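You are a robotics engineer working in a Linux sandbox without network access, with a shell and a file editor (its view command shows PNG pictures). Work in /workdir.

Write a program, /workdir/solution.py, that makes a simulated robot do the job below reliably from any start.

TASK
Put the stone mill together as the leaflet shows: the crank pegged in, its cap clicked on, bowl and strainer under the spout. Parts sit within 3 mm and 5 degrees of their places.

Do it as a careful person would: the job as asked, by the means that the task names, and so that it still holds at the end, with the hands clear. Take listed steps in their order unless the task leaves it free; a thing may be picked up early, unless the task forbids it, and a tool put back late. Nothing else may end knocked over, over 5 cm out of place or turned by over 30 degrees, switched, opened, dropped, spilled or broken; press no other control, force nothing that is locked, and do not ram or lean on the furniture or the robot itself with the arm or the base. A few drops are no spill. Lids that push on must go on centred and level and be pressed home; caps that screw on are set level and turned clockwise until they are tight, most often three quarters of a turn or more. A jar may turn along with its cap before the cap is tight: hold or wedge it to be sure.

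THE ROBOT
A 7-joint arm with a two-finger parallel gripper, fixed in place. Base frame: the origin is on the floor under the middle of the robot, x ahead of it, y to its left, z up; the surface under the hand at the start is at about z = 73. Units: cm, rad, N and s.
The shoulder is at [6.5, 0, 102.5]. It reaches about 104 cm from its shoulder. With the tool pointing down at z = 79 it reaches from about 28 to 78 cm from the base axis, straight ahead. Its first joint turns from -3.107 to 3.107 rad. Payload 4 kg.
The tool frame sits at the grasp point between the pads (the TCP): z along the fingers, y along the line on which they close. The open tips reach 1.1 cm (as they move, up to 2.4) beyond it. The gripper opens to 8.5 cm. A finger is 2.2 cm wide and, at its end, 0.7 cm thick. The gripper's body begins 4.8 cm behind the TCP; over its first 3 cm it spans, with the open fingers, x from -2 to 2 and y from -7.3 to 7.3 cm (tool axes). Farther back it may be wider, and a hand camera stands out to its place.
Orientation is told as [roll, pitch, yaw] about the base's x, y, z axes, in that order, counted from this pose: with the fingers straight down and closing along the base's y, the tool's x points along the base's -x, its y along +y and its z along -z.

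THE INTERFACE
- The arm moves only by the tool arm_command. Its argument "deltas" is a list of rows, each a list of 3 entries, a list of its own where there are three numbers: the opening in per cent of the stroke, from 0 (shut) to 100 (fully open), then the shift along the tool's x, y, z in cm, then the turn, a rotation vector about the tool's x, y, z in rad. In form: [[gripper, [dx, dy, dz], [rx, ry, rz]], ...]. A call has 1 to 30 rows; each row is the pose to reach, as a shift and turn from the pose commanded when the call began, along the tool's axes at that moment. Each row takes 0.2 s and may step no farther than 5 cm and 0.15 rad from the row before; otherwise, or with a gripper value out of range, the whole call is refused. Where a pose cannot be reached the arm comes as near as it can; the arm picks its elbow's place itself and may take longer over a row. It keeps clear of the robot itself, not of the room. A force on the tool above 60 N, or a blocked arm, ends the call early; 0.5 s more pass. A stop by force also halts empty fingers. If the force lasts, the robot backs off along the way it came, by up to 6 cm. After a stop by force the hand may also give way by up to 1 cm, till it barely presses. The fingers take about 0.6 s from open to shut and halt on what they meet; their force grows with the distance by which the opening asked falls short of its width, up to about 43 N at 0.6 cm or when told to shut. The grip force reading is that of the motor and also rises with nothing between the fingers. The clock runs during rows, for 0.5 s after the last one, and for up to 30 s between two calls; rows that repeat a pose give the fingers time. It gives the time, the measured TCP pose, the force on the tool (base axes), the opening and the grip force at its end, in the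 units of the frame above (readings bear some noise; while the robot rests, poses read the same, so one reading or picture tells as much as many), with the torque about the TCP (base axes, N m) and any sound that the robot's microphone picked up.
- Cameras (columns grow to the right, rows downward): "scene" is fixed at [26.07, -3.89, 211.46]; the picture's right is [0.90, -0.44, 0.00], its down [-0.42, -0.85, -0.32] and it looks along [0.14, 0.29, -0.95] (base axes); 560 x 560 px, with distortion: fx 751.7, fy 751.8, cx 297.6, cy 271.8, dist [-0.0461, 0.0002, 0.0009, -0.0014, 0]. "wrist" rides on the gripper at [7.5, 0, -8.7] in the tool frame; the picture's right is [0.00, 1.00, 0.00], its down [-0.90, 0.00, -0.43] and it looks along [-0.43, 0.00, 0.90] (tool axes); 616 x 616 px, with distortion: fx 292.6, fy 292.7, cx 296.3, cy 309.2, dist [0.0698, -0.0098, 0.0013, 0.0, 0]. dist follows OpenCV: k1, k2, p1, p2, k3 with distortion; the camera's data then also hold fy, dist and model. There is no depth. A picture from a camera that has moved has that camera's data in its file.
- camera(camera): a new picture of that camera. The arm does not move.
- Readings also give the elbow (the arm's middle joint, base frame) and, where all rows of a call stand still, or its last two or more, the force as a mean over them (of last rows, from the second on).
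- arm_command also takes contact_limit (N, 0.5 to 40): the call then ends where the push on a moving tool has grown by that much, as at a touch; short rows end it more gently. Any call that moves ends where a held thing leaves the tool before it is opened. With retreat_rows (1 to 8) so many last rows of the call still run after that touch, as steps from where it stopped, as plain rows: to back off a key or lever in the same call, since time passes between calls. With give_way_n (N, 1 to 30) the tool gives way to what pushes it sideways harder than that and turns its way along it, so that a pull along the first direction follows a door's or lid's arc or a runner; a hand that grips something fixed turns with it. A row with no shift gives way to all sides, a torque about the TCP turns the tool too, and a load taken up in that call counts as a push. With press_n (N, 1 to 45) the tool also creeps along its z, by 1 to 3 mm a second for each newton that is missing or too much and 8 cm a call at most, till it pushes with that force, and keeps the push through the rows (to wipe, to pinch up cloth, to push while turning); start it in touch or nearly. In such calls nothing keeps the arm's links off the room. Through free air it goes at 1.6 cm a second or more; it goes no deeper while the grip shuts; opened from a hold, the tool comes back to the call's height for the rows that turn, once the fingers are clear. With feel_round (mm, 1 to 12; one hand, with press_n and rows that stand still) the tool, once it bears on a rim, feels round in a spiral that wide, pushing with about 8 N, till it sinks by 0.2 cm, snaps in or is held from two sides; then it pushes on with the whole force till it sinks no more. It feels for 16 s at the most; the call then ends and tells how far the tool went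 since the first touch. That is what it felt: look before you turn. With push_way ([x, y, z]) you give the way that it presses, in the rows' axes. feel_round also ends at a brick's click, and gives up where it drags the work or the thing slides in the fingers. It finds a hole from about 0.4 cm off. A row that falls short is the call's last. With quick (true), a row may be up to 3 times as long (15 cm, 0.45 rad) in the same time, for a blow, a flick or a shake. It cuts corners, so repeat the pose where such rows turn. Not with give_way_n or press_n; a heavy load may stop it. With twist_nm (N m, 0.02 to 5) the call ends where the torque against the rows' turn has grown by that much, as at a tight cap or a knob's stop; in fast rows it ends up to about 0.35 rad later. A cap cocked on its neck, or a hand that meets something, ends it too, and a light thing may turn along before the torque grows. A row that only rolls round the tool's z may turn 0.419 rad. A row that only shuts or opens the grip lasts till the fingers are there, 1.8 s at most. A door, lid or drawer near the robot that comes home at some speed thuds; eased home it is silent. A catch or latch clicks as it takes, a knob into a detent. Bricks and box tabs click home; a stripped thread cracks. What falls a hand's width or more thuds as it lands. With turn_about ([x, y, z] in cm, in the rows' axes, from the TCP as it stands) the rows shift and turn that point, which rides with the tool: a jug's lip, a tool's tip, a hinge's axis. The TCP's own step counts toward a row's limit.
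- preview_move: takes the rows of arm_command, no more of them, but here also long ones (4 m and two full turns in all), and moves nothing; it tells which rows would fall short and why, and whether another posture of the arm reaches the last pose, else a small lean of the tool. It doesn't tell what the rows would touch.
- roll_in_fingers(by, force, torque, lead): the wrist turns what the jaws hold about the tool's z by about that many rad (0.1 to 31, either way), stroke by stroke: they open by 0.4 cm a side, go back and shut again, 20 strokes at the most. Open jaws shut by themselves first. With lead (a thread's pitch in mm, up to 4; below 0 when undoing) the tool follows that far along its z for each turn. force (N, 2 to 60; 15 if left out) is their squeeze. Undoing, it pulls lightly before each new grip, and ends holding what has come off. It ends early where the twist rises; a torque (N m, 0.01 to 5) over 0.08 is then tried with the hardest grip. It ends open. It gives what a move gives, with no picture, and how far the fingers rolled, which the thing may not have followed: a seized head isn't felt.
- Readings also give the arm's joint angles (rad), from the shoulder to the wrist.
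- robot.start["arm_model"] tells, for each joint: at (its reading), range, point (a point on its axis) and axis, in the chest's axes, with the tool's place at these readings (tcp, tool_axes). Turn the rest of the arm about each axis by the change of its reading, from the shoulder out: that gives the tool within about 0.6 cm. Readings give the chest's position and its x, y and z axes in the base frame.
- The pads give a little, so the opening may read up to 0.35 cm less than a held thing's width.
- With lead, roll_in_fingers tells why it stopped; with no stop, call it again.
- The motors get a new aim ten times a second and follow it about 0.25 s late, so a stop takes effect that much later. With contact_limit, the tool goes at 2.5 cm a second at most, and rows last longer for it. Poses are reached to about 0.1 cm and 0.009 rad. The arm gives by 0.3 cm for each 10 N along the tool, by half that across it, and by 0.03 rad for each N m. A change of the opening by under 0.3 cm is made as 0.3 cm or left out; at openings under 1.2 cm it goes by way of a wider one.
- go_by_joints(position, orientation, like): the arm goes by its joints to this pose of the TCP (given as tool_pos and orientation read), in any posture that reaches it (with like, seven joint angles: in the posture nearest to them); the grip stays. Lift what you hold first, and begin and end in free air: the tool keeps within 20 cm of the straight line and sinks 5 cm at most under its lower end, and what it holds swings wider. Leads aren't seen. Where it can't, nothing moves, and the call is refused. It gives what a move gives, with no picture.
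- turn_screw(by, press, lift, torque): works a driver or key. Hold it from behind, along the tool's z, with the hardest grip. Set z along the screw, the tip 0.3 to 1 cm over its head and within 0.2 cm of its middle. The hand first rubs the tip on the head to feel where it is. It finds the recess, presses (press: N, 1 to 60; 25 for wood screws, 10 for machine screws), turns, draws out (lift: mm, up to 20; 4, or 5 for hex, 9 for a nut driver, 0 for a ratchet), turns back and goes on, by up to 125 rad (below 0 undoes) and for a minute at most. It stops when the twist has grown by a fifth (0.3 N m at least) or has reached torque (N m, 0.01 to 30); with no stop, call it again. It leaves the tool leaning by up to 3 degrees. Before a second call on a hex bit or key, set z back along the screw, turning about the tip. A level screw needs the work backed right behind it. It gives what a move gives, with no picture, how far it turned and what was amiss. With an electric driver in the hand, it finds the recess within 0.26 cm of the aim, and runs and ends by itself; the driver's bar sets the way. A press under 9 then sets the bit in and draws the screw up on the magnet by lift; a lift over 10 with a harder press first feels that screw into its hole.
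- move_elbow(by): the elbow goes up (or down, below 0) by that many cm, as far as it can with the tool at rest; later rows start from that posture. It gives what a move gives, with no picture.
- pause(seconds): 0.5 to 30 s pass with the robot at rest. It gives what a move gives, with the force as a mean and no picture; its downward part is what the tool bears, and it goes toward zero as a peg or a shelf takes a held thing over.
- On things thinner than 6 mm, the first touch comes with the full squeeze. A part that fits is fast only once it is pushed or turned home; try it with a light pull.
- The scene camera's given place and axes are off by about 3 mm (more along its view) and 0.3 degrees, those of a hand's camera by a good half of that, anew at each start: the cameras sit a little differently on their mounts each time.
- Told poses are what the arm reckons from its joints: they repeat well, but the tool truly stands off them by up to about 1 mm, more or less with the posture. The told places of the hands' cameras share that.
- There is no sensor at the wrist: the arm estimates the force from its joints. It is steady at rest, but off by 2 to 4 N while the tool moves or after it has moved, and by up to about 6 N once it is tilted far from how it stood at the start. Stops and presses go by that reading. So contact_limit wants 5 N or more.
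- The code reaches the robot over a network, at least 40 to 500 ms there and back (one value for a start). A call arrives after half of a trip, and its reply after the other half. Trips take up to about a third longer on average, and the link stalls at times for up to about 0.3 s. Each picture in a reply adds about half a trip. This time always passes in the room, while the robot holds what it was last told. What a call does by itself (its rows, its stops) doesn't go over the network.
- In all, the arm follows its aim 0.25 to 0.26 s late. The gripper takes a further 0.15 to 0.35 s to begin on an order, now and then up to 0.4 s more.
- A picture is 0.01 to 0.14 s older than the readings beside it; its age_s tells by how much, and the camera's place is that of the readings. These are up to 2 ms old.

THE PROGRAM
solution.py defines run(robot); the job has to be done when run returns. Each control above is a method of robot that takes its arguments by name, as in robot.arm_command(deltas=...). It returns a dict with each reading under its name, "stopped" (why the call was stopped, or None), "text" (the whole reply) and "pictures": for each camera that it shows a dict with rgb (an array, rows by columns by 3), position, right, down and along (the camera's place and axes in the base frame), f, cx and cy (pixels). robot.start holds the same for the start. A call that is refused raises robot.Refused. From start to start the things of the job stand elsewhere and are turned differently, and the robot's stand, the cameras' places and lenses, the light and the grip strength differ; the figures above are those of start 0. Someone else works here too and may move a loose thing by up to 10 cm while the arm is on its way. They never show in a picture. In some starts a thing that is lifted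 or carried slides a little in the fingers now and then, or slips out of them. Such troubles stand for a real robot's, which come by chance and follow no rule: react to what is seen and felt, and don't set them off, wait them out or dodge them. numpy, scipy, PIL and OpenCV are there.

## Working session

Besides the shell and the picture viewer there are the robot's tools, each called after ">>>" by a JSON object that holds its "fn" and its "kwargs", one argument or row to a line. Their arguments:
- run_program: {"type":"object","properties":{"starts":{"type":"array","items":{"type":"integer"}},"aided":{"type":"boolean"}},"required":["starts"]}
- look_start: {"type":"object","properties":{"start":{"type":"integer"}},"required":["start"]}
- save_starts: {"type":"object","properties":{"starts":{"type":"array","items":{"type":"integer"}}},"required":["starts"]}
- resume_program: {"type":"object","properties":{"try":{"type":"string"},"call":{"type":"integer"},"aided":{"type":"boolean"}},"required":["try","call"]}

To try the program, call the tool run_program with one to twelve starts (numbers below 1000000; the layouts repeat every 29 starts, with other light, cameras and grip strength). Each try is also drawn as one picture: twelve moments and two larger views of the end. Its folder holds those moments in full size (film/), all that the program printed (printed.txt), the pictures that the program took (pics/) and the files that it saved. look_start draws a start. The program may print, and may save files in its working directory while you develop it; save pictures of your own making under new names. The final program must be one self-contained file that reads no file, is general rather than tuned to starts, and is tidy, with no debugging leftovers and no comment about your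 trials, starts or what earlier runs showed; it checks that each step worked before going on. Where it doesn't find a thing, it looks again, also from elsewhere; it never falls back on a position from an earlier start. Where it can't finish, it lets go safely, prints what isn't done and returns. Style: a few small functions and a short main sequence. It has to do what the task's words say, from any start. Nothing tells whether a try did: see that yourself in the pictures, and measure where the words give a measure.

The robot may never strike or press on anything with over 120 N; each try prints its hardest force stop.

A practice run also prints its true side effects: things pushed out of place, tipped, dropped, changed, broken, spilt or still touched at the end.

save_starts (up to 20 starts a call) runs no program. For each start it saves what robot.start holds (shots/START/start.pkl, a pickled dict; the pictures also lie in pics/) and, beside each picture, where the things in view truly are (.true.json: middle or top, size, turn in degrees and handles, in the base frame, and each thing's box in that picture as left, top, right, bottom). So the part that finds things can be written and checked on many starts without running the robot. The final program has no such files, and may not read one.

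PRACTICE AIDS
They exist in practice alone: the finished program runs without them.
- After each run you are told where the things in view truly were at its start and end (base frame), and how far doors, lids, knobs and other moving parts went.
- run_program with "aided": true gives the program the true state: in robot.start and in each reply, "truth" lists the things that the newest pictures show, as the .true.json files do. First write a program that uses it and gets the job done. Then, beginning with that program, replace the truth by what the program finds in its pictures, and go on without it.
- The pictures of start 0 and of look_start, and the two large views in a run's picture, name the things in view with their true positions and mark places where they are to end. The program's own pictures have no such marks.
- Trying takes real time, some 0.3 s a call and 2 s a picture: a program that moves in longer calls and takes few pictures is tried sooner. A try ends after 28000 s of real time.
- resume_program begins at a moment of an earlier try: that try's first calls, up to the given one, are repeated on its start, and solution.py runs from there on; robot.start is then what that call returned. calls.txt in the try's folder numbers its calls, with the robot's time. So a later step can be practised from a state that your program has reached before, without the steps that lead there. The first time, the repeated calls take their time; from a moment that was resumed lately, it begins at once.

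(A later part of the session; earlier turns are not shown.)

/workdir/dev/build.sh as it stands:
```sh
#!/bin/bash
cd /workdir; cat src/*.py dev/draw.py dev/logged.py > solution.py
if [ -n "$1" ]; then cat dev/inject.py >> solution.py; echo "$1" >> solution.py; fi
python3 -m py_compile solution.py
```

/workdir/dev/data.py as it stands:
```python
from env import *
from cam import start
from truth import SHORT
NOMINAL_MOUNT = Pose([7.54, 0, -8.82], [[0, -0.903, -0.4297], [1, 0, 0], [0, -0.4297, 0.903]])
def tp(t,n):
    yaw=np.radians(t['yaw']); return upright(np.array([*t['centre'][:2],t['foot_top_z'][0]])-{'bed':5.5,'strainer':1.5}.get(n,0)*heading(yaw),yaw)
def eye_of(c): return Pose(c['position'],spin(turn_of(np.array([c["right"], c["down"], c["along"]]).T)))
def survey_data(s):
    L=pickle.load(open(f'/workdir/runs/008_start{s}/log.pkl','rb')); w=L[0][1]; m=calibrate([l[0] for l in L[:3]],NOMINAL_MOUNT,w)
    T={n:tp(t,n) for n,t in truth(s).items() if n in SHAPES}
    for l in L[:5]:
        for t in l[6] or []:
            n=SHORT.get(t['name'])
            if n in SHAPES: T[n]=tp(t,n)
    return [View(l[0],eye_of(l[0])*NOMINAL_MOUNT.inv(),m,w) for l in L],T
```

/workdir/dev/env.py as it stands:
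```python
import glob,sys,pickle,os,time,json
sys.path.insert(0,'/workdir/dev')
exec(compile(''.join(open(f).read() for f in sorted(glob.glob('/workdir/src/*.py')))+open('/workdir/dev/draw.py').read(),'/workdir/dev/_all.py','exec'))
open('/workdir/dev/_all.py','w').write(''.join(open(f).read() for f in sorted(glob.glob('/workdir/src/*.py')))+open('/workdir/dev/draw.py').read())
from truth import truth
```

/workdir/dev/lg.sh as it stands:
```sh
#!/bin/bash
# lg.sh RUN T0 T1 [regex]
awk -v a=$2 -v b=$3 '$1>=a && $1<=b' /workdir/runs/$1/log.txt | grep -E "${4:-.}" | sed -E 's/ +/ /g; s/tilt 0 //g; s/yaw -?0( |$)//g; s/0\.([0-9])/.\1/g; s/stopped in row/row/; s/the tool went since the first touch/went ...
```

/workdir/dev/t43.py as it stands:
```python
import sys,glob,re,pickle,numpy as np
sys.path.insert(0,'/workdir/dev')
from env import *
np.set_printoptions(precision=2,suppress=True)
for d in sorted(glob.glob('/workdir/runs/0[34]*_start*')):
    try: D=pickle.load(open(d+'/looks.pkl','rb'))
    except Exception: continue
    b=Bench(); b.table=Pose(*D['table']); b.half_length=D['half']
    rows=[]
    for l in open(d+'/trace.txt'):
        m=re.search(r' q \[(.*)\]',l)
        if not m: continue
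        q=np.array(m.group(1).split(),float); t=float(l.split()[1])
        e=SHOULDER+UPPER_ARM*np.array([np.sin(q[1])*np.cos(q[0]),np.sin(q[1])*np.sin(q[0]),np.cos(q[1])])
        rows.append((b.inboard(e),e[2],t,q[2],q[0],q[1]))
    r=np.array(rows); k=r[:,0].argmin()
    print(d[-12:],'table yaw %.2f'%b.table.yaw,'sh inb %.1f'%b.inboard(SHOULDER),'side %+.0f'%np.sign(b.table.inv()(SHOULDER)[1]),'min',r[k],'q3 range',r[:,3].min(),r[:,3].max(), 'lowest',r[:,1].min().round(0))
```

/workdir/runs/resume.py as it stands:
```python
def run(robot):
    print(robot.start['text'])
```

>>> {"fn": "run_program", "kwargs": {
  "starts": [117,112,115,123,124,125,126,127],
  "aided": true
}}

```text
start 117: the program ran to its end; ended at 808 s after 438 calls; force stops 0; side effects: none; picture: runs/042_start117/film.png
truly, at the start (base frame, cm): mill bed middle [49.0, 47.7, 78.9], turned -52.0 degrees; bronze bush middle [33.2, 38.7, 74.1], turned -51.0 degrees; pivot pin middle [18.2, 51.5, 75.6], turned -45.0 degrees; upper millstone middle [32.5, 69.6, 75.7], turned 122.0 degrees; crank arm middle [33.8, 27.4, 74.0], turned -81.0 degrees; locking peg middle [23.4, 58.0, 75.1], turned 165.0 degrees; crank spindle middle [24.2, 45.5, 77.7], turned -45.0 degrees; crank grip middle [54.3, 23.1, 75.5], turned 59.0 degrees; bean hopper middle [13.8, 53.6, 75.5], turned 120.0 degrees; soy milk bowl middle [68.8, 31.3, 75.1], turned -83.0 degrees; strainer middle [51.8, 11.5, 74.4], turned 132.0 degrees; spindle cap middle [48.3, 21.2, 73.7], turned -135.0 degrees; peg block middle [23.2, 46.5, 74.2], turned -45.0 degrees
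truly, at the end (base frame, cm): mill bed middle [49.0, 47.7, 78.9], turned -52.0 degrees; upper millstone middle [45.5, 52.2, 87.5], turned -51.0 degrees; crank arm middle [41.4, 57.5, 87.9], turned -53.0 degrees; locking peg middle [43.4, 54.9, 89.4], turned 151.0 degrees; crank grip middle [39.6, 59.9, 91.8], turned 108.0 degrees; bean hopper middle [47.2, 50.0, 91.3], turned 86.0 degrees; soy milk bowl middle [54.5, 40.5, 76.6], turned -68.0 degrees; strainer middle [55.4, 39.3, 78.2], turned -52.0 degrees; spindle cap middle [39.5, 60.0, 95.2], turned -61.0 degrees; peg block middle [22.9, 46.5, 74.2], turned -46.0 degrees; red cake box lid flap middle [12.0, 56.7, 73.2], turned to -0.0 degrees (shut 90.0, open 0.0); red cake box left lid wing middle [13.9, 69.6, 73.2], turned to -0.0 degrees (shut 90.0, open 0.0); red cake box lid middle [6.4, 64.5, 73.2], turned to 0.0 degrees (shut 90.0, open 0.0); mill leaflet middle [71.2, 63.9, 86.3], turned -48.0 degrees
truly, parts that move: red cake box lid flap turns from 90 (shut) to 0 (open) degrees: -0 at the start, -0 to -0 on the way, -0 at the end; red cake box left lid wing turns from 90 (shut) to 0 (open) degrees: 0 at the start, 0 to 0 on the way, -0 at the end; red cake box lid turns from 90 (shut) to 0 (open) degrees: 0 at the start, 0 to 0 on the way, 0 at the end; red cake box left back ear turns from 90 (shut) to 0 (open) degrees: 0 at the start, 0 to 0 on the way, 0 at the end; red cake box right lid wing turns from 90 (shut) to 0 (open) degrees: -0 at the start, -0 to -0 on the way, -0 at the end
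127 stone: it is not where it was
367 spindle: these have been moved: hopper
807 The mill is put together.

start 112: the program ran to its end; ended at 939 s after 447 calls; force stops 0; side effects: none; picture: runs/042_start112/film.png
truly, at the start (base frame, cm): mill bed middle [51.9, 37.6, 78.9], turned -49.0 degrees; bronze bush middle [50.9, 17.9, 74.1], turned -133.0 degrees; pivot pin middle [27.6, 40.5, 75.6], turned -45.0 degrees; upper millstone middle [36.3, 57.8, 75.7], turned 45.0 degrees; crank arm middle [25.2, 28.6, 74.0], turned -49.0 degrees; locking peg middle [43.7, 26.5, 75.1], turned 178.0 degrees; crank spindle middle [33.5, 34.6, 77.7], turned -45.0 degrees; crank grip middle [17.9, 35.6, 75.5], turned 124.0 degrees; bean hopper middle [34.1, 16.6, 75.3], turned 40.0 degrees; soy milk bowl middle [75.2, 22.3, 75.1], turned 139.0 degrees; strainer middle [65.0, 11.7, 74.4], turned 85.0 degrees; spindle cap middle [47.6, 10.6, 73.7], turned -107.0 degrees; peg block middle [32.5, 35.6, 74.2], turned -45.0 degrees; red cake box lid flap middle [20.5, 50.6, 73.1], turned to 0.0 degrees (shut 90.0, open 0.0)
truly, at the end (base frame, cm): mill bed middle [51.9, 37.6, 78.9], turned -49.0 degrees; upper millstone middle [48.2, 41.8, 87.5], turned -49.0 degrees; crank arm middle [43.9, 46.9, 87.9], turned -50.0 degrees; locking peg middle [45.9, 44.4, 89.4], turned -161.0 degrees; crank grip middle [41.9, 49.3, 91.8], turned 159.0 degrees; bean hopper middle [50.0, 39.7, 91.3], turned 48.0 degrees; soy milk bowl middle [58.0, 30.8, 76.6], turned -179.0 degrees; strainer middle [59.0, 29.6, 78.2], turned -49.0 degrees; spindle cap middle [41.9, 49.4, 95.2], turned -73.0 degrees; peg block middle [32.5, 35.5, 74.2], turned -45.0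 degrees; red cake box lid flap middle [20.5, 50.6, 73.1], turned to 0.0 degrees (shut 90.0, open 0.0); red cake box lid middle [13.7, 57.5, 73.1], turned to 0.0 degrees (shut 90.0, open 0.0); red cake box left lid wing middle [20.3, 63.7, 73.1], turned to 0.0 degrees (shut 90.0, open 0.0); red cake box right lid wing middle [7.5, 50.8, 73.1], turned to 0.0 degrees (shut 90.0, open 0.0)
truly, parts that move: red cake box lid flap turns from 90 (shut) to 0 (open) degrees: 0 at the start, 0 to 0 on the way, 0 at the end; red cake box right lid wing turns from 90 (shut) to 0 (open) degrees: 0 at the start, 0 to 0 on the way, 0 at the end; red cake box lid turns from 90 (shut) to 0 (open) degrees: 0 at the start, 0 to 0 on the way, 0 at the end; red cake box left lid wing turns from 90 (shut) to 0 (open) degrees: 0 at the start, 0 to 0 on the way, 0 at the end
74 bush: it slipped out of the fingers
938 The mill is put together.

start 115: the program ran to its end; ended at 815 s after 444 calls; force stops 0; side effects: none; picture: runs/042_start115/film.png
truly, at the start (base frame, cm): mill bed middle [53.3, 34.3, 78.9], turned -34.0 degrees; bronze bush middle [31.8, 45.1, 74.1], turned 16.0 degrees; pivot pin middle [20.8, 33.0, 75.6], turned -30.0 degrees; upper millstone middle [43.1, 59.8, 75.7], turned 124.0 degrees; crank arm middle [37.1, 18.9, 74.0], turned -164.0 degrees; locking peg middle [27.6, 49.5, 75.1], turned -45.0 degrees; crank spindle middle [28.0, 28.7, 77.7], turned -30.0 degrees; crank grip middle [46.7, 17.8, 75.5], turned -145.0 degrees; bean hopper middle [16.5, 37.5, 75.3], turned -134.0 degrees; soy milk bowl middle [71.7, 18.4, 75.1], turned 105.0 degrees; strainer middle [60.6, -2.7, 74.4], turned -22.0 degrees; spindle cap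 middle [52.8, 7.6, 73.7], turned 166.0 degrees; peg block middle [26.8, 29.4, 74.2], turned -30.0 degrees; red cake box lid flap middle [20.5, 50.6, 73.1], turned to 0.0 degrees (shut 90.0, open 0.0); mill leaflet middle [79.0, 46.4, 86.3], turned -49.0 degrees
truly, at the end (base frame, cm): mill bed middle [53.3, 34.3, 78.9], turned -34.0 degrees; upper millstone middle [48.7, 37.4, 87.5], turned -34.0 degrees; crank arm middle [43.2, 41.2, 87.9], turned -34.0 degrees; locking peg middle [45.8, 39.4, 89.4], turned -65.0 degrees; crank grip middle [40.5, 43.0, 91.8], turned -115.0 degrees; bean hopper middle [50.9, 35.9, 91.3], turned 179.0 degrees; soy milk bowl middle [60.9, 29.1, 76.6], turned 116.0 degrees; strainer middle [62.1, 28.2, 78.2], turned -34.0 degrees; spindle cap middle [40.5, 43.0, 95.2], turned -123.0 degrees; peg block middle [26.8, 29.4, 74.2], turned -31.0 degrees; red cake box lid flap middle [20.5, 50.6, 73.1], turned to 0.0 degrees (shut 90.0, open 0.0); red cake box lid middle [13.7, 57.5, 73.1], turned to 0.0 degrees (shut 90.0, open 0.0); red cake box right lid wing middle [7.5, 50.8, 73.1], turned to 0.0 degrees (shut 90.0, open 0.0)
truly, parts that move: red cake box lid flap turns from 90 (shut) to 0 (open) degrees: 0 at the start, 0 to 0 on the way, 0 at the end; red cake box right lid wing turns from 90 (shut) to 0 (open) degrees: 0 at the start, 0 to 0 on the way, 0 at the end; red cake box lid turns from 90 (shut) to 0 (open) degrees: 0 at the start, 0 to 0 on the way, 0 at the end; red cake box left lid wing turns from 90 (shut) to 0 (open) degrees: 0 at the start, 0 to 0 on the way, 0 at the end
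232 crank: it is not where it was
815 The mill is put together.

start 123: the program ran to its end; ended at 635 s after 352 calls; force stops 0; side effects: none; picture: runs/042_start123/film.png
truly, at the start (base frame, cm): mill bed middle [55.6, 35.7, 78.9], turned -63.0 degrees; bronze bush middle [41.3, 19.1, 74.1], turned -52.0 degrees; pivot pin middle [21.1, 42.2, 75.6], turned -39.0 degrees; upper millstone middle [40.3, 60.0, 75.7], turned -17.0 degrees; crank arm middle [34.2, 25.8, 74.0], turned 53.0 degrees; locking peg middle [33.8, 46.2, 75.1], turned 19.0 degrees; crank spindle middle [27.6, 36.9, 77.7], turned -39.0 degrees; crank grip middle [17.5, 31.4, 75.5], turned 121.0 degrees; bean hopper middle [6.6, 45.6, 75.6], turned -60.0 degrees; soy milk bowl middle [72.4, 8.0, 75.1], turned 138.0 degrees; strainer middle [50.7, 9.1, 74.4], turned 76.0 degrees; spindle cap middle [64.6, 15.8, 73.7], turned -101.0 degrees
truly, at the end (base frame, cm): mill bed middle [55.6, 35.7, 78.9], turned -63.0 degrees; upper millstone middle [53.2, 40.7, 87.5], turned -63.0 degrees; crank arm middle [50.2, 46.7, 87.9], turned -64.0 degrees; locking peg middle [51.6, 43.8, 89.4], turned 1.0 degrees; crank spindle middle [48.9, 49.5, 91.1], turned -39.0 degrees; crank grip middle [48.9, 49.6, 91.8], turned 119.0 degrees; bean hopper middle [54.3, 38.3, 91.3], turned -112.0 degrees; soy milk bowl middle [59.7, 27.4, 76.6], turned -124.0 degrees; strainer middle [60.4, 26.1, 78.2], turned -63.0 degrees; spindle cap middle [48.8, 49.6, 95.2], turned -61.0 degrees; peg block middle [26.6, 37.7, 74.2], turned -39.0 degrees; red cake box lid flap middle [12.8, 47.3, 73.2], turned to 0.1 degrees (shut 90.0, open 0.0); mill leaflet middle [76.5, 50.7, 86.3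], turned -46.0 degrees; red cake box left lid wing middle [16.5, 59.7, 73.1], turned to 0.0 degrees (shut 90.0, open 0.0)
truly, parts that move: red cake box lid flap turns from 90 (shut) to 0 (open) degrees: 0 at the start, 0 to 0.1 on the way, 0.1 at the end; red cake box lid turns from 90 (shut) to 0 (open) degrees: -0 at the start, -0 to -0 on the way, -0 at the end; red cake box right lid wing turns from 90 (shut) to 0 (open) degrees: 0 at the start, 0 to 0.1 on the way, 0.1 at the end; red cake box left lid wing turns from 90 (shut) to 0 (open) degrees: 0 at the start, 0 to 0 on the way, 0 at the end
635 The mill is put together.

start 124: the program ran to its end; ended at 628 s after 352 calls; force stops 0; side effects: none; picture: runs/042_start124/film.png
truly, at the start (base frame, cm): mill bed middle [50.3, 8.0, 78.9], turned -90.0 degrees; bronze bush middle [33.6, -0.8, 74.1], turned -6.0 degrees; pivot pin middle [33.9, 33.4, 75.6], turned -81.0 degrees; upper millstone middle [47.5, 30.6, 75.7], turned 72.0 degrees; crank arm middle [30.3, -12.4, 74.0], turned 169.0 degrees; locking peg middle [59.3, 32.2, 75.1], turned 64.0 degrees; crank spindle middle [35.2, 25.1, 77.7], turned -81.0 degrees; crank grip middle [51.7, -12.2, 75.5], turned -7.0 degrees; bean hopper middle [31.5, 10.1, 75.3], turned 21.0 degrees; soy milk bowl middle [65.4, -19.6, 75.1], turned -17.0 degrees; strainer middle [33.3, -24.9, 74.4], turned -83.0 degrees; spindle cap middle [49.2, -16.6, 73.7], turned 67.0 degrees; peg block middle [35.0, 26.5, 74.2], turned -81.0 degrees; red cake box lid flap middle [40.3, 41.3, 73.1], turned to 0.0 degrees (shut 90.0, open 0.0); red cake box right lid wing middle [31.2, 50.6, 73.1], turned to 0.0 degrees (shut 90.0, open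 0.0); red cake box lid middle [40.3, 50.9, 73.1], turned to 0.0 degrees (shut 90.0, open 0.0)
truly, at the end (base frame, cm): mill bed middle [50.3, 8.0, 78.9], turned -90.0 degrees; upper millstone middle [50.4, 13.5, 87.5], turned -90.0 degrees; crank arm middle [50.4, 20.3, 87.9], turned -91.0 degrees; locking peg middle [50.3, 17.0, 89.4], turned 53.0 degrees; crank spindle middle [50.5, 23.3, 91.1], turned -86.0 degrees; crank grip middle [50.5, 23.4, 91.8], turned 105.0 degrees; bean hopper middle [50.3, 10.8, 91.3], turned -12.0 degrees; soy milk bowl middle [50.3, -1.2, 76.6], turned 19.0 degrees; strainer middle [50.3, -2.7, 78.2], turned -90.0 degrees; spindle cap middle [50.5, 23.4, 95.2], turned 110.0 degrees; peg block middle [35.0, 26.5, 74.2], turned -81.0 degrees; red cake box lid flap middle [40.3, 41.3, 73.1], turned to 0.0 degrees (shut 90.0, open 0.0); mill leaflet middle [75.9, 17.5, 86.3], turned -86.0 degrees
truly, parts that move: red cake box lid flap turns from 90 (shut) to 0 (open) degrees: 0 at the start, 0 to 0 on the way, 0 at the end; red cake box right lid wing turns from 90 (shut) to 0 (open) degrees: 0 at the start, 0 to 0 on the way, 0 at the end; red cake box lid turns from 90 (shut) to 0 (open) degrees: 0 at the start, 0 to 0 on the way, 0 at the end; red cake box left lid wing turns from 90 (shut) to 0 (open) degrees: 0 at the start, 0 to 0 on the way, 0 at the end
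628 The mill is put together.

start 125: the program ran to its end; ended at 764 s after 411 calls; force stops 0; side effects: none; picture: runs/042_start125/film.png
truly, at the start (base frame, cm): mill bed middle [49.8, 48.8, 78.9], turned -43.0 degrees; bronze bush middle [29.6, 34.1, 74.1], turned 48.0 degrees; pivot pin middle [18.2, 51.5, 75.6], turned -45.0 degrees; upper millstone middle [33.1, 70.6, 75.7], turned 3.0 degrees; crank arm middle [47.8, 27.5, 74.0], turned -57.0 degrees; locking peg middle [27.5, 61.0, 75.1], turned -85.0 degrees; crank spindle middle [24.2, 45.5, 77.7], turned -45.0 degrees; crank grip middle [45.4, 17.3, 75.5], turned -169.0 degrees; bean hopper middle [10.7, 49.5, 75.3], turned -145.0 degrees; soy milk bowl middle [66.4, 30.1, 75.1], turned -163.0 degrees; strainer middle [60.9, 10.1, 74.4], turned 38.0 degrees; spindle cap middle [58.0, 25.3, 73.7], turned -161.0 degrees; peg block middle [23.2, 46.5, 74.2], turned -45.0 degrees; red cake box lid flap middle [16.9, 61.2, 73.1], turned to 0.0 degrees (shut 90.0, open 0.0)
truly, at the end (base frame, cm): mill bed middle [49.8, 48.8, 78.9], turned -43.0 degrees; upper millstone middle [45.8, 52.6, 87.5], turned -43.0 degrees; crank arm middle [40.9, 57.2, 87.9], turned -44.0 degrees; locking peg middle [43.3, 55.0, 89.4], turned -105.0 degrees; crank grip middle [38.7, 59.4, 91.8], turned -103.0 degrees; bean hopper middle [47.8, 50.7, 91.3], turned 176.0 degrees; soy milk bowl middle [56.5, 42.5, 76.6], turned -138.0 degrees; strainer middle [57.6, 41.5, 78.2], turned -43.0 degrees; spindle cap middle [38.7, 59.4, 95.2], turned -97.0 degrees; peg block middle [23.1, 46.6, 74.2], turned -45.0 degrees; red cake box lid flap middle [16.9, 61.2, 73.1], turned to 0.0 degrees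 (shut 90.0, open 0.0); mill leaflet middle [64.3, 69.3, 86.3], turned -52.0 degrees; red cake box lid middle [10.1, 68.1, 73.1], turned to 0.0 degrees (shut 90.0, open 0.0); red cake box left lid wing middle [16.8, 74.3, 73.1], turned to 0.0 degrees (shut 90.0, open 0.0); red cake box right lid wing middle [3.9, 61.4, 73.1], turned to 0.0 degrees (shut 90.0, open 0.0)
truly, parts that move: red cake box lid flap turns from 90 (shut) to 0 (open) degrees: 0 at the start, 0 to 0 on the way, 0 at the end; red cake box lid turns from 90 (shut) to 0 (open) degrees: 0 at the start, 0 to 0 on the way, 0 at the end; red cake box left lid wing turns from 90 (shut) to 0 (open) degrees: 0 at the start, 0 to 0 on the way, 0 at the end; red cake box right lid wing turns from 90 (shut) to 0 (open) degrees: 0 at the start, 0 to 0 on the way, 0 at the end
53 bush: it is not where it was
764 The mill is put together.

start 126: the program ran to its end; ended at 767 s after 365 calls; force stops 0; side effects: none; picture: runs/042_start126/film.png
truly, at the start (base frame, cm): mill bed middle [58.6, 31.7, 78.9], turned -51.0 degrees; bronze bush middle [16.3, 36.1, 74.1], turned 169.0 degrees; pivot pin middle [25.3, 37.3, 75.6], turned -45.0 degrees; upper millstone middle [40.6, 52.0, 75.7], turned 20.0 degrees; crank arm middle [49.4, 15.6, 74.0], turned -96.0 degrees; locking peg middle [37.5, 41.1, 75.1], turned 89.0 degrees; crank spindle middle [31.2, 31.4, 77.7], turned -45.0 degrees; crank grip middle [74.4, 3.0, 75.5], turned 136.0 degrees; bean hopper middle [32.4, 19.5, 75.3], turned 162.0 degrees; soy milk bowl middle [68.2, 9.2, 75.1], turned -42.0 degrees; strainer middle [62.0, -2.2, 74.4], turned 46.0 degrees; spindle cap middle [44.2, 24.3, 73.7], turned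 -135.0 degrees; peg block middle [30.3, 32.4, 74.2], turned -45.0 degrees
truly, at the end (base frame, cm): mill bed middle [58.6, 31.7, 78.9], turned -51.0 degrees; upper millstone middle [55.3, 36.1, 87.5], turned -51.0 degrees; crank arm middle [51.1, 41.4, 87.9], turned -52.0 degrees; locking peg middle [53.1, 38.9, 89.4], turned 87.0 degrees; crank spindle middle [49.2, 43.8, 91.1], turned -61.0 degrees; crank grip middle [49.2, 43.9, 91.8], turned -113.0 degrees; bean hopper middle [56.9, 34.1, 91.3], turned 144.0 degrees; soy milk bowl middle [64.4, 24.5, 76.6], turned -27.0 degrees; strainer middle [65.4, 23.4, 78.2], turned -51.0 degrees; spindle cap middle [49.1, 43.9, 95.2], turned 11.0 degrees; peg block middle [30.2, 32.4, 74.2], turned -45.0 degrees; red cake box lid flap middle [24.0, 47.1, 73.1], turned to 0.0 degrees (shut 90.0, open 0.0); mill leaflet middle [75.3, 50.7, 86.3], turned -51.0 degrees; red cake box lid middle [17.2, 53.9, 73.1], turned to 0.0 degrees (shut 90.0, open 0.0); red cake box left lid wing middle [23.8, 60.1, 73.1], turned to 0.0 degrees (shut 90.0, open 0.0); red cake box right lid wing middle [11.0, 47.3, 73.1], turned to 0.0 degrees (shut 90.0, open 0.0)
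truly, parts that move: red cake box lid flap turns from 90 (shut) to 0 (open) degrees: 0 at the start, 0 to 0 on the way, 0 at the end; red cake box right lid wing turns from 90 (shut) to 0 (open) degrees: 0 at the start, 0 to 0 on the way, 0 at the end; red cake box lid turns from 90 (shut) to 0 (open) degrees: 0 at the start, 0 to 0 on the way, 0 at the end; red cake box left lid wing turns from 90 (shut) to 0 (open) degrees: 0 at the start, 0 to 0 on the way, 0 at the end
159 stone: it slipped out of the fingers
766 The mill is put together.

start 127: the program ran to its end; ended at 616 s after 321 calls; force stops 0; side effects: none; picture: runs/042_start127/film.png
truly, at the start (base frame, cm): mill bed middle [50.6, 45.7, 78.9], turned -35.0 degrees; bronze bush middle [33.7, 36.3, 74.1], turned -29.0 degrees; pivot pin middle [18.2, 51.5, 75.6], turned -45.0 degrees; upper millstone middle [29.2, 59.9, 75.7], turned -135.0 degrees; crank arm middle [9.6, 49.9, 74.0], turned -63.0 degrees; locking peg middle [23.9, 36.6, 75.1], turned 131.0 degrees; crank spindle middle [24.2, 45.5, 77.7], turned -45.0 degrees; crank grip middle [37.1, 31.1, 75.5], turned 77.0 degrees; bean hopper middle [11.6, 59.3, 75.6], turned -38.0 degrees; soy milk bowl middle [74.1, 22.4, 75.1], turned -8.0 degrees; strainer middle [57.2, 15.6, 74.4], turned -138.0 degrees; spindle cap middle [24.8, 53.4, 73.7], turned 135.0 degrees; peg block middle [23.2, 46.5, 74.2], turned -45.0 degrees; red cake box lid flap middle [14.9, 63.3, 73.1], turned to 0.0 degrees (shut 90.0, open 0.0)
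truly, at the end (base frame, cm): mill bed middle [50.6, 45.7, 78.9], turned -35.0 degrees; upper millstone middle [46.0, 48.9, 87.5], turned -35.0 degrees; crank arm middle [40.5, 52.8, 87.9], turned -35.0 degrees; locking peg middle [43.1, 51.0, 89.4], turned 119.0 degrees; crank grip middle [37.9, 54.5, 91.8], turned 126.0 degrees; bean hopper middle [48.2, 47.3, 91.3], turned -78.0 degrees; soy milk bowl middle [58.1, 40.6, 76.6], turned 61.0 degrees; strainer middle [59.3, 39.7, 78.2], turned -35.0 degrees; spindle cap middle [37.9, 54.5, 95.2], turned 134.0 degrees; peg block middle [23.2, 46.5, 74.2], turned -45.0 degrees; red cake box lid flap middle [14.9, 63.3, 73.1], turned to -0.0 degrees (shut 90.0, open 0.0); mill leaflet middle [73.2, 59.9, 86.3], turned -46.0 degrees
truly, parts that move: red cake box lid flap turns from 90 (shut) to 0 (open) degrees: 0 at the start, 0 to 0 on the way, -0 at the end; red cake box lid turns from 90 (shut) to 0 (open) degrees: -0 at the start, -0 to -0 on the way, 0 at the end; red cake box right lid wing turns from 90 (shut) to 0 (open) degrees: 0 at the start, 0 to 0 on the way, 0 at the end; red cake box left lid wing turns from 90 (shut) to 0 (open) degrees: 0 at the start, 0 to 0 on the way, 0 at the end
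616 The mill is put together.
```

```bash
cd /workdir; cat dev/verdict.py | head -40; cd dev; python3 verdict.py 042_start112 042_start115 042_start117 042_start123 042_start124 042_start125 042_start126 042_start127; python3 t43.py | tail -8; cd ..; for r in runs/042_*; do echo $r $(grep -c " elbow " $r/log.txt) $(grep -E "leant|blocked|refused" $r/log.txt | wc -l); done; grep -h " elbow " runs/042_*/log.txt | sed -E 's/ +/ /g' | awk 'NR%4==0' | head -40
```

```text
from data import *
def verdict(T):
    out=[]
    P={n:tp(t,n) for n,t in T.items() if n in SHAPES}
    for part in PARTS:
        if part.name not in P or part.parent not in P: continue
        par=P[part.parent]
        if part.parent in ROUND: par=upright(par.p,P['bed'].yaw)
        off=(par*part.place).inv()*P[part.name]
        out.append('%s %s t%d'%(part.name,off.p.round(2),T[part.name]['tilt'])+('' if part.name in ROUND else ' y%.0f'%np.degrees(off.yaw)))
    return out
if __name__=='__main__':
  for run in sys.argv[1:]:
    D=pickle.load(open(f'/workdir/runs/{run}/looks.pkl','rb'))
    print(run,' | '.join(verdict(D['looks'][-1]['true'])))
042_start112 bush [ 0.04 -0.03  0.  ] t0 | pin [-0.08  0.07  0.  ] t2 | stone [-0.1  -0.04  0.  ] t0 y0 | crank [ 0.02  0.1  -0.16] t1 y-1 | peg [ 0.08 -0.03  0.  ] t0 | spindle [-0.06  0.09  0.1 ] t1 | grip [-0.07 -0.08  0.02] t1 | cap [-0.14 -0.01  0.05] t1 | hopper [ 0.07 -0.02  0.  ] t0 | bowl [-0.07  0.14 -0.05] t0 | strainer [ 0.06 -0.03  0.1 ] t0 y0
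042_start115 bush [-0.05 -0.    0.  ] t0 | pin [0. 0. 0.] t0 | stone [-0.05 -0.    0.  ] t0 y-0 | crank [ 0.01  0.07 -0.16] t1 y-0 | peg [0.03 0.04 0.  ] t0 | spindle [-0.16  0.04  0.1 ] t1 | grip [-0.08 -0.06  0.02] t1 | cap [-0.08 -0.06  0.05] t1 | hopper [-0.04 -0.01  0.  ] t0 | bowl [ 0.01 -0.06 -0.05] t0 | strainer [-0.   -0.08  0.1 ] t0 y0
042_start117 bush [-0.06  0.03  0.  ] t0 | pin [0. 0. 0.] t1 | stone [-0.2   0.01  0.  ] t0 y1 | crank [-0.    0.15 -0.15] t1 y-2 | peg [0.13 0.07 0.  ] t0 | spindle [0.   0.01 0.1 ] t1 | grip [0.   0.   0.02] t1 | cap [-0.14 -0.02  0.05] t1 | hopper [ 0.08 -0.06  0.  ] t0 | bowl [-0.14 -0.1  -0.05] t0 | strainer [-0.   -0.03  0.1 ] t0 y-0
042_start123 bush [0.04 0.09 0.  ] t0 | pin [-0.05 -0.09  0.  ] t0 | stone [-0.04  0.13  0.  ] t0 y-0 | crank [-0.01  0.05 -0.15] t1 y-1 | peg [ 0.06 -0.02  0.  ] t0 | spindle [-0.09  0.06  0.1 ] t1 | grip [-0.09  0.05  0.02] t1 | cap [-0.13 -0.04  0.05] t1 | hopper [-0.06 -0.11  0.  ] t0 | bowl [ 0.06 -0.11 -0.05] t0 | strainer [-0.02  0.03  0.1 ] t0 y-0
042_start124 bush [0. 0. 0.] t0 | pin [0. 0. 0.] t0 | stone [0.  0.1 0. ] t0 y0 | crank [-0.11  0.   -0.15] t1 y-1 | peg [ 0.05 -0.1   0.  ] t0 | spindle [-0.    0.05  0.1 ] t1 | grip [-0.1   0.    0.02] t1 | cap [-0.1   0.    0.05] t1 | hopper [ 0.  -0.1  0. ] t0 | bowl [ 0.    0.   -0.05] t0 | strainer [0.  0.  0.1] t0 y0
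042_start125 bush [-0.02  0.05  0.  ] t0 | pin [0. 0. 0.] t0 | stone [-0.02  0.05  0.  ] t0 y0 | crank [-0.03  0.02 -0.15] t1 y-1 | peg [0.08 0.05 0.  ] t0 | spindle [-0.04 -0.02  0.1 ] t1 | grip [-0.07  0.07  0.02] t1 | cap [-0.07  0.07  0.05] t1 | hopper [ 0.06 -0.03  0.  ] t0 | bowl [-0.   -0.04 -0.05] t0 | strainer [-0.01  0.02  0.1 ] t0 y0
042_start126 bush [0.02 0.06 0.  ] t0 | pin [-0.08  0.06  0.  ] t1 | stone [0.  0.2 0. ] t0 y-0 | crank [-0.07  0.07 -0.15] t1 y-1 | peg [-0.01  0.05  0.  ] t0 | spindle [-0.06 -0.02  0.1 ] t1 | grip [-0.08  0.06  0.02] t1 | cap [-0.14 -0.01  0.05] t1 | hopper [-0.14 -0.02  0.  ] t0 | bowl [ 0.05 -0.02 -0.05] t0 | strainer [-0.02  0.08  0.1 ] t0 y-0
042_start127 bush [-0.02  0.04  0.  ] t0 | pin [-0.08 -0.06  0.  ] t2 | stone [-0.1  -0.02  0.  ] t0 y-0 | crank [-0.05  0.04 -0.15] t1 y-0 | peg [-0.03  0.06  0.  ] t0 | spindle [-0.02 -0.04  0.1 ] t1 | grip [-0.08 -0.06  0.02] t1 | cap [-0.08 -0.06  0.05] t1 | hopper [ 0.02 -0.05  0.  ] t0 | bowl [-0.13  0.12 -0.05] t0 | strainer [-0.   -0.05  0.1 ] t0 y-0
042_start112 table yaw 0.79 sh inb 54.9 side -1 min [ 21.88 115.77 246.2   -0.41  -0.19   1.25] q3 range -0.7 0.64 lowest 116.0
042_start115 table yaw 0.79 sh inb 54.4 side -1 min [ 27.6  129.31 773.5   -0.25  -0.19   0.88] q3 range -0.53 0.46 lowest 119.0
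042_start117 table yaw 0.79 sh inb 45.0 side -1 min [ 26.74 117.75 725.1   -0.08   0.3    1.2 ] q3 range -0.47 0.43 lowest 111.0
042_start123 table yaw 0.79 sh inb 55.4 side -1 min [ 28.36 134.68   0.     1.49   2.31  -0.7 ] q3 range -0.5 1.49 lowest 116.0
042_start124 table yaw 0.00 sh inb 39.2 side -1 min [ 22.85 136.5  587.9   -0.    -0.72   0.63] q3 range -0.44 0.48 lowest 126.0
042_start125 table yaw 0.79 sh inb 45.0 side -1 min [ 26.89 121.59 668.4   -0.12   0.28   1.1 ] q3 range -0.64 0.54 lowest 116.0
042_start126 table yaw 0.79 sh inb 54.9 side +1 min [ 32.89 119.3  432.7   -0.1    0.01   1.16] q3 range -0.76 0.53 lowest 119.0
042_start127 table yaw 0.79 sh inb 45.0 side -1 min [ 25.37 128.99 576.    -0.41   0.14   0.89] q3 range -0.55 0.49 lowest 118.0
runs/042_start112 8 0
runs/042_start115 4 0
runs/042_start117 3 0
runs/042_start123 5 0
runs/042_start124 3 0
runs/042_start125 7 0
runs/042_start126 5 0
runs/042_start127 2 0
 155 elbow [ 0.23 0.73 -0.7 1.49 0.28 0.8 0.23] [ 0.48 0.64 -0.25 1.49 -0.15 0.8 0.57] [ 0.03 0.04 -0.03]
 900 elbow [ 0.19 0.97 -0.42 1.01 0.37 1.22 1.23] [ 0.23 0.95 -0.3 1.02 0.26 1.21 1.29] [ 0.01 -0.01 0.02]
 762 elbow [-0.24 0.73 -0.43 1.39 0.4 0.95 2.14] [-0.14 0.7 -0.24 1.4 0.24 0.92 2.26] [-0.04 -0.02 -0.02]
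 219 elbow [ 1.06 0.85 0.45 0.88 -0.32 1.47 -1.49] [ 0.99 0.84 0.28 0.88 -0.19 1.46 -1.56] [ 0.01 -0.03 0.03]
 602 elbow [ 0.07 0.92 -0.5 1.17 0.43 1.16 1.07] [ 0.23 0.86 -0.15 1.18 0.13 1.11 1.25] [0. 0. 0.02]
 187 elbow [ 1.27 1.07 0.43 0.63 -0.41 1.45 -2.2 ] [ 1.27 1.07 0.41 0.64 -0.38 1.45 -2.21] [-0.01 0. 0.02]
 299 elbow [ 0.95 0.64 0.53 1.57 -0.36 1.03 -1.32] [ 0.85 0.62 0.36 1.57 -0.24 1. -1.42] [0.01 0.01 0.03]
 448 elbow [ 0.65 0.84 -0.46 0.73 0.36 1.63 1.02] [ 0.7 0.81 -0.28 0.74 0.23 1.61 1.07] [ 0.02 -0.02 -0.02]
 196 elbow [ 1.81 0.68 0.49 1.49 -0.35 1.06 -2.35] [ 1.72 0.66 0.33 1.49 -0.23 1.04 -2.44] [-0.02 0. -0.04]
```

```bash
cd /workdir && W=200 dev/lg.sh 041_start117 400 487 | grep -v "mill bed" | tail -22; python3 dev/resume.py 041_start117 462 "" "DROP={}; LIMIT=760"
```

```text
 400 detect peg (26.06 58.04 73.35 yaw -11.8 tilt 81.9) 1.00 err [-.07 .02 -.04] tilt 82
 400 in_place peg .02 misfit [.21 .28 0. ] err [15.37 -3.16 16.06] tilt 82 bed s.79 err [-.06 .07 .12] | stone s.90 err [-.07 .03 .11] 
 415 in_place crank .94 misfit [.01 .03 .01] err [-.08 .02 .08] tilt 1 bed s.88 err [-.03 .04 .09] | stone s.91 err [-.06 .01 .08] 
 415 reviewed; to do ['peg', 'spindle', 'grip'] set()
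 415 plan peg .35 lean 1 w 1.58 target (37.81 35.96 73.37 yaw -112.5 tilt 82.0) shift None q [ .94 .27 -.03 1.84 .01 .59 -0. ]
 431 hover peg (26.15 58.04 73.39 yaw -11.4 tilt 81.8) .98 moved .10 err [ .03 .02 -0. ] tilt 82
 438 took peg w 1.56 short .01
 443 held peg s.82 slid [ .03 0. -.03] [-0. .7 0. ] misfit [-12.07 19.62 1.5 ] err [ .03 -.02 -.03] tilt 83
 452 plan peg 3.70 lean 14 w 1.58 target (37.00 34.00 73.00 yaw 135.0 tilt .0) shift None q [ .85 .65 .04 1.81 -.03 .7 .38]
 463 ! ['out of reach, approached as far as the arm can: row 1'] F [ .6 .6 -1. ] z 88.7 w 8.49
 463 elbow [ 1.3 .45 .75 2.03 -.72 .67 -2.04] [ 1.2 .41 .6 2.03 -.63 .63 -2.13] [.02 .02 .03]
 468 hover peg (37.88 36.13 73.40 yaw -112.4 tilt 82.4) 1.00 moved .19 err [ .07 .17 -.01] tilt 83
 475 took peg w 1.56 short .01
041_start117 ['195', '443.0', 's', 'camera'] held 442.9
```

```bash
cd /workdir && python3 dev/resume.py 041_start117 464 "" "DROP={}; LIMIT=640"; sed -n 196,210p runs/041_start117/calls.txt
```

```text
041_start117 ['204', '463.0', 's', 'camera']  462.9
196 444.4 s arm_command
197 446.8 s arm_command
198 448.6 s arm_command
199 450.0 s arm_command
200 451.6 s arm_command
201 458.9 s arm_command
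202 461.7 s arm_command
203 462.9 s move_elbow
204 463.0 s camera
205 467.9 s arm_command
206 468.0 s camera
207 470.1 s arm_command
208 472.9 s arm_command
209 473.9 s arm_command
210 474.9 s arm_command
```

>>> {"fn": "resume_program", "kwargs": {
  "try": "041_start117",
  "call": 204,
  "aided": true
}}

```text
start 117: the program crashed; ended at 647 s after 105 calls; force stops 0; side effects: sm spindle is still touched; picture: runs/043_start117/film.png
truly, at the start (base frame, cm): mill bed middle [49.0, 47.7, 78.9], turned -52.0 degrees; bronze bush middle [33.2, 38.7, 74.1], turned -51.0 degrees; pivot pin middle [18.2, 51.5, 75.6], turned -45.0 degrees; upper millstone middle [32.5, 69.6, 75.7], turned 122.0 degrees; crank arm middle [33.8, 27.4, 74.0], turned -81.0 degrees; locking peg middle [23.4, 58.0, 75.1], turned 165.0 degrees; crank spindle middle [24.2, 45.5, 77.7], turned -45.0 degrees; crank grip middle [54.3, 23.1, 75.5], turned 59.0 degrees; bean hopper middle [13.8, 53.6, 75.5], turned 120.0 degrees; soy milk bowl middle [68.8, 31.3, 75.1], turned -83.0 degrees; strainer middle [51.8, 11.5, 74.4], turned 132.0 degrees; spindle cap middle [48.3, 21.2, 73.7], turned -135.0 degrees; peg block middle [23.2, 46.5, 74.2], turned -45.0 degrees
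truly, at the end (base frame, cm): mill bed middle [49.0, 47.7, 78.9], turned -52.0 degrees; upper millstone middle [45.8, 51.9, 87.5], turned -52.0 degrees; crank arm middle [41.6, 57.2, 87.9], turned -53.0 degrees; locking peg middle [43.5, 54.7, 89.4], turned -73.0 degrees; crank spindle middle [64.3, 24.7, 83.9], turned -76.0 degrees; crank grip middle [54.3, 23.1, 75.5], turned 59.0 degrees; bean hopper middle [13.8, 53.6, 75.5], turned 120.0 degrees; soy milk bowl middle [68.8, 31.3, 75.1], turned -83.0 degrees; strainer middle [51.8, 11.5, 74.4], turned 132.0 degrees; spindle cap middle [48.3, 21.2, 73.7], turned -135.0 degrees; mill leaflet middle [71.2, 63.9, 86.3], turned -48.0 degrees
truly, parts that move: red cake box lid flap turns from 90 (shut) to 0 (open) degrees: -0 at the start, -0 to -0 on the way, -0 at the end; red cake box left lid wing turns from 90 (shut) to 0 (open) degrees: 0 at the start, 0 to 0 on the way, 0 at the end; red cake box lid turns from 90 (shut) to 0 (open) degrees: 0 at the start, 0 to 0 on the way, 0 at the end; red cake box left back ear turns from 90 (shut) to 0 (open) degrees: 0 at the start, 0 to 0 on the way, 0 at the end; red cake box right lid wing turns from 90 (shut) to 0 (open) degrees: 0 at the start, 0 to 0 on the way, 0 at the end
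if not ARMED: return _follow(self,poses,**o)
                         ~~~~~~~^^^^^^^^^^^^^^^^
  File "solution.py", line 593, in follow
    self.send(rows + rows[-1:], **options)
    ~~~~~~~~~^^^^^^^^^^^^^^^^^^^^^^^^^^^^^
  File "solution.py", line 586, in send
    self.note(self.robot.arm_command(deltas=rows, **options))
    ~~~~~~~~~^^^^^^^^^^^^^^^^^^^^^^^^^^^^^^^^^^^^^^^^^^^^^^^^
  File "solution.py", line 1822, in anote
    if reply['time_s']>LIMIT: raise Failure('dev time limit')
                              ^^^^^^^^^^^^^^^^^^^^^^^^^^^^^^^
<run_path>.Failure: dev time limit

During handling of the above exception, another exception occurred:

Traceback (most recent call last):
  File "solution.py", line 1967, in run
    r=Spy(robot); r.start={**robot.pause(seconds=.5),'pictures':robot.camera(camera='wrist')['pictures']}; _run2(r)
                                                                                                           ~~~~~^^^
  File "solution.py", line 1910, in run
    try: _run(Spy(robot))
         ~~~~^^^^^^^^^^^^
  File "solution.py", line 1790, in run
    let_go(arm, bench, bench.to_do()[0])
    ~~~~~~^^^^^^^^^^^^^^^^^^^^^^^^^^^^^^
  File "solution.py", line 1956, in let_go
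    _letgo(arm,bench,part)
    ~~~~~~^^^^^^^^^^^^^^^^
  File "solution.py", line 1717, in let_go
    return set_down(arm, bench, part, plan.target)
  File "solution.py", line 1574, in set_down
    travel(arm, bench, target * arm.held.inv() + UP * 2, part.name)
    ~~~~~~^^^^^^^^^^^^^^^^^^^^^^^^^^^^^^^^^^^^^^^^^^^^^^^^^^^^^^^^^
  File "solution.py", line 1251, in travel
    if not arm.follow(leg):
           ~~~~~~~~~~^^^^^
  File "solution.py", line 1944, in afollow
    if not ARMED: return _follow(self,poses,**o)
                         ~~~~~~~^^^^^^^^^^^^^^^^
  File "solution.py", line 593, in follow
    self.send(rows + rows[-1:], **options)
    ~~~~~~~~~^^^^^^^^^^^^^^^^^^^^^^^^^^^^^
  File "solution.py", line 586, in send
    self.note(self.robot.arm_command(deltas=rows, **options))
    ~~~~~~~~~^^^^^^^^^^^^^^^^^^^^^^^^^^^^^^^^^^^^^^^^^^^^^^^^
  File "solution.py", line 1822, in anote
    if reply['time_s']>LIMIT: raise Failure('dev time limit')
                              ^^^^^^^^^^^^^^^^^^^^^^^^^^^^^^^
<run_path>.Failure: dev time limit
```

```bash
cd /workdir && W=190 dev/lg.sh 043_start117 460 560 | grep -v "mill bed" | head -40; cd dev; python3 t43.py | tail -1; sed -E 's/ +/ /g; s/T \[[^]]*\]//; s/\[.(out of|stopped).*\] q/ q/' ../runs/043_start117/trace.txt | head -24 | cut -c1-160
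```

```text
 464 plan peg 3.70 lean 14 w 1.58 target (37.00 34.00 73.00 yaw 135.0 tilt .0) shift None q [ 1.2 .42 .6 2.03 -.63 .63 -2.13]
 468 ! ['out of reach, approached as far as the arm can: row 1'] F [ 1. .5 -1.3] z 88.7 w 8.49
 468 elbow [ 1.19 .41 .6 2.03 -.63 .64 -2.13] [ .96 .38 .3 2.02 -.43 .57 -2.32] [.06 0. .03]
 472 hover peg (37.86 36.14 73.40 yaw -112.4 tilt 82.4) 1.00 moved .20 err [ .06 .18 -.02] tilt 83
 480 took peg w 1.56 short .01
 486 ! ['out of reach, approached as far as the arm can: row 1'] F [ .9 2. -.3] z 78.1 w 1.56
 486 elbow [ .22 .76 -.46 1.99 -.26 .37 -1.22] [ .51 .69 -.04 2. -.85 .52 -.67] [-.02 .04 -.07]
 495 ! ['out of reach, approached as far as the arm can: row 1'] F [-.7 1.9 -.2] z 78.4 w 1.56
 495 elbow [ .02 .99 -.51 1.74 -.43 .79 .67] [ .3 .9 -.05 1.75 -.84 .98 1.01] [-.02 .04 .03]
 503 ! ['out of reach, approached as far as the arm can: row 1'] F [.2 1.4 2.2] z 79.8 w 1.56
 503 elbow [-.03 1.23 -.48 1.47 -.54 1.22 2.37] [ .23 1.15 -.01 1.48 -.9 1.45 2.63] [0. .02 .04]
 504 held peg s.61 slid [ .03 -0. .26] [ 0. 17.3 0. ] misfit [-12.35 21.19 .3 ] err [-.46 .54 -.12] tilt 0
 513 plan peg .32 lean 0 w 1.58 target None shift None q [ .36 .92 .06 1.61 -.84 1.27 2.59]
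 522 ! ['out of reach, approached as far as the arm can: row 1'] F [1.1 .5 .7] z 89.6 w 8.52
 522 elbow [ 1.09 .56 .57 1.71 -.53 1.05 .8 ] [ .99 .54 .41 1.7 -.44 1.02 .7 ] [-.01 .02 -.05]
 525 ! ['out of reach, approached as far as the arm can: row 1'] F [ 2.6 0. -.4] z 88.6 w 8.52
 525 elbow [ 1.19 .56 .55 1.72 -.35 .95 .28] [ 1.08 .54 .38 1.72 -.24 .93 .18] [-.02 -.01 -.02]
 529 hover peg (36.96 33.97 73.00 yaw 45.0 tilt .0) .00 moved .05 err [ .56 -.33 1.44] tilt 82
 529 detect peg (37.95 32.90 73.38 yaw 136.6 tilt 82.1) .99 err [ .01 .06 -.03] tilt 82
 529 plan peg 3.16 lean 37 w 1.58 target (37.00 34.00 73.00 yaw 135.0 tilt .0) shift None q [ 1.05 .64 .33 1.79 -.29 .75 .22]
 535 ! ['out of reach, approached as far as the arm can: row 1'] F [ 3.1 .4 -1.1] z 89.6 w 8.52
 535 elbow [ 1.34 .58 .56 1.68 -.14 .97 -.43] [ 1.25 .56 .43 1.67 -.04 .98 -.52] [.02 .01 .02]
 538 ! ['out of reach, approached as far as the arm can: row 1'] F [ 1.8 -1.3 -1. ] z 89.9 w 8.52
 538 elbow [ 1.51 .64 .63 1.65 .02 1.01 -1.09] [ 1.44 .62 .51 1.65 .1 1.02 -1.16] [.02 .01 0. ]
 542 ! ['out of reach, approached as far as the arm can: row 1'] F [ 2.8 -1.4 -2. ] z 89.4 w 8.52
 542 elbow [ 1.64 .75 .7 1.61 .1 1.08 -1.68] [ 1.47 .69 .4 1.6 .31 1.11 -1.87] [-.04 -.03 .06]
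 545 ! ['out of reach, approached as far as the arm can: row 1'] F [ 2.8 -2.9 -.6] z 88.7 w 8.52
 545 elbow [ 1.56 .75 .48 1.59 .32 1.11 -2.09] [ 1.49 .73 .35 1.59 .4 1.14 -2.17] [.01 .01 .03]
 550 hover peg (37.92 32.97 73.37 yaw 136.7 tilt 82.0) .97 moved .08 err [-.02 .12 -.04] tilt 82
 557 took peg w 1.56 short .24
043_start117 table yaw 0.79 sh inb 45.0 side -1 min [ 16.17 116.56 501.4   -0.48  -0.03   1.23] q3 range -0.51 0.7 lowest 117.0
0 464.2 [36.28 32.27 88.66] F [ 0.5 0.7 -0.8]  w 8.49 q [ 1.2 0.42 0.6 2.03 -0.63 0.63 -2.13]
1 466.2 [36.22 32.19 88.66] F [ 0.6 0.8 -1.3]  w 8.49 q [ 1.19 0.41 0.6 2.03 -0.63 0.64 -2.13]
2 467.6 [36.28 32.19 88.69] F [ 1. 0.5 -1.3]  w 8.49  q [ 0.96 0.38 0.3 2.02 -0.43 0.57 -2.32]
3 472.5 [36.26 32.26 79.56] F [0.8 0.1 0.7]  w 8.49 q [ 0.81 0.58 0.1 2.1 -0.62 0.29 -2.11]
4 474.8 [36.22 32.25 79.58] F [1. 0.6 0. ]  w 3.24 q [ 0.82 0.58 0.1 2.1 -0.62 0.28 -2.11]
5 477.5 [36.37 32.35 75.67] F [0.9 0.8 0.3]  w 3.24 q [ 0.71 0.68 -0.04 2.12 -0.68 0.13 -2.04]
6 478.5 [36.28 32.5 75.69] F [ 1.6 0.4 -0.5]  w 1.56 q [ 0.71 0.68 -0.04 2.12 -0.68 0.13 -2.04]
7 479.5 [36.28 32.49 75.68] F [ 1.6 0.4 -0.6]  w 1.56 q [ 0.71 0.68 -0.04 2.12 -0.68 0.13 -2.04]
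8 482.1 [36.55 32.52 78.12] F [ 0.9 1.3 -0.4]  w 1.56 q [ 0.5 0.66 -0.19 2.05 -0.48 0.31 -1.62]
9 484.3 [36.74 32.51 78.21] F [0.6 1.5 0.4]  w 1.56 q [ 0.22 0.76 -0.46 1.99 -0.26 0.37 -1.22]
10 486.4 [36.72 32.55 78.14] F [ 0.9 2. -0.3]  w 1.56  q [ 0.51 0.69 -0.04 2. -0.85 0.52 -0.67]
11 488.6 [37.08 32.65 78.2 ] F [ 0.4 -0.2 -0.2]  w 1.56 q [ 0.33 0.76 -0.19 1.92 -0.71 0.6 -0.23]
12 490.8 [37.14 32.6 78.21] F [-0.1 2.2 0.2]  w 1.56 q [ 0.15 0.87 -0.37 1.84 -0.58 0.68 0.24]
13 493.0 [37.54 32.64 78.37] F [-0.5 1.6 -0.3]  w 1.56 q [ 0.02 0.99 -0.51 1.74 -0.43 0.79 0.67]
14 494.8 [37.52 32.68 78.4 ] F [-0.7 1.9 -0.2]  w 1.56  q [ 0.3 0.9 -0.05 1.75 -0.84 0.98 1.01]
15 497.0 [37.74 32.7 79.12] F [-1.4 1.9 1.1]  w 1.56 q [ 0.17 0.99 -0.19 1.67 -0.76 1.07 1.49]
16 499.2 [37.91 32.74 79.87] F [-1.2 2.3 1.2]  w 1.56 q [ 0.07 1.09 -0.32 1.58 -0.66 1.15 1.93]
17 501.4 [38.17 32.75 79.79] F [-0.4 2.5 2.9]  w 1.56 q [-0.03 1.23 -0.48 1.47 -0.54 1.22 2.37]
18 503.1 [38.17 32.77 79.83] F [0.2 1.4 2.2]  w 1.56  q [ 0.23 1.15 -0.01 1.48 -0.9 1.45 2.63]
19 504.3 [38.17 32.82 79.29] F [-0.3 1.2 2.9]  w 1.56 q [ 0.21 1.17 -0.04 1.47 -0.89 1.44 2.7 ]
20 506.5 [38.14 32.89 78.5 ] F [-0.2 1.9 0.4]  w 1.56 q [ 0.34 1. 0.05 1.61 -0.87 1.22 2.66]
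21 509.1 [38.12 32.92 77.6 ] F [0.3 2.7 3.3]  w 1.56 q [ 0.35 1.02 0.05 1.59 -0.86 1.21 2.66]
22 510.3 [38.12 32.92 77.59] F [-0.3 2.5 1.9]  w 2.91 q [ 0.35 1.02 0.05 1.59 -0.86 1.21 2.66]
23 511.8 [38.04 32.94 82.66] F [ 0.1 2.3 -1.7]  w 2.91 q [ 0.36 0.92 0.06 1.61 -0.84 1.27 2.59]
```

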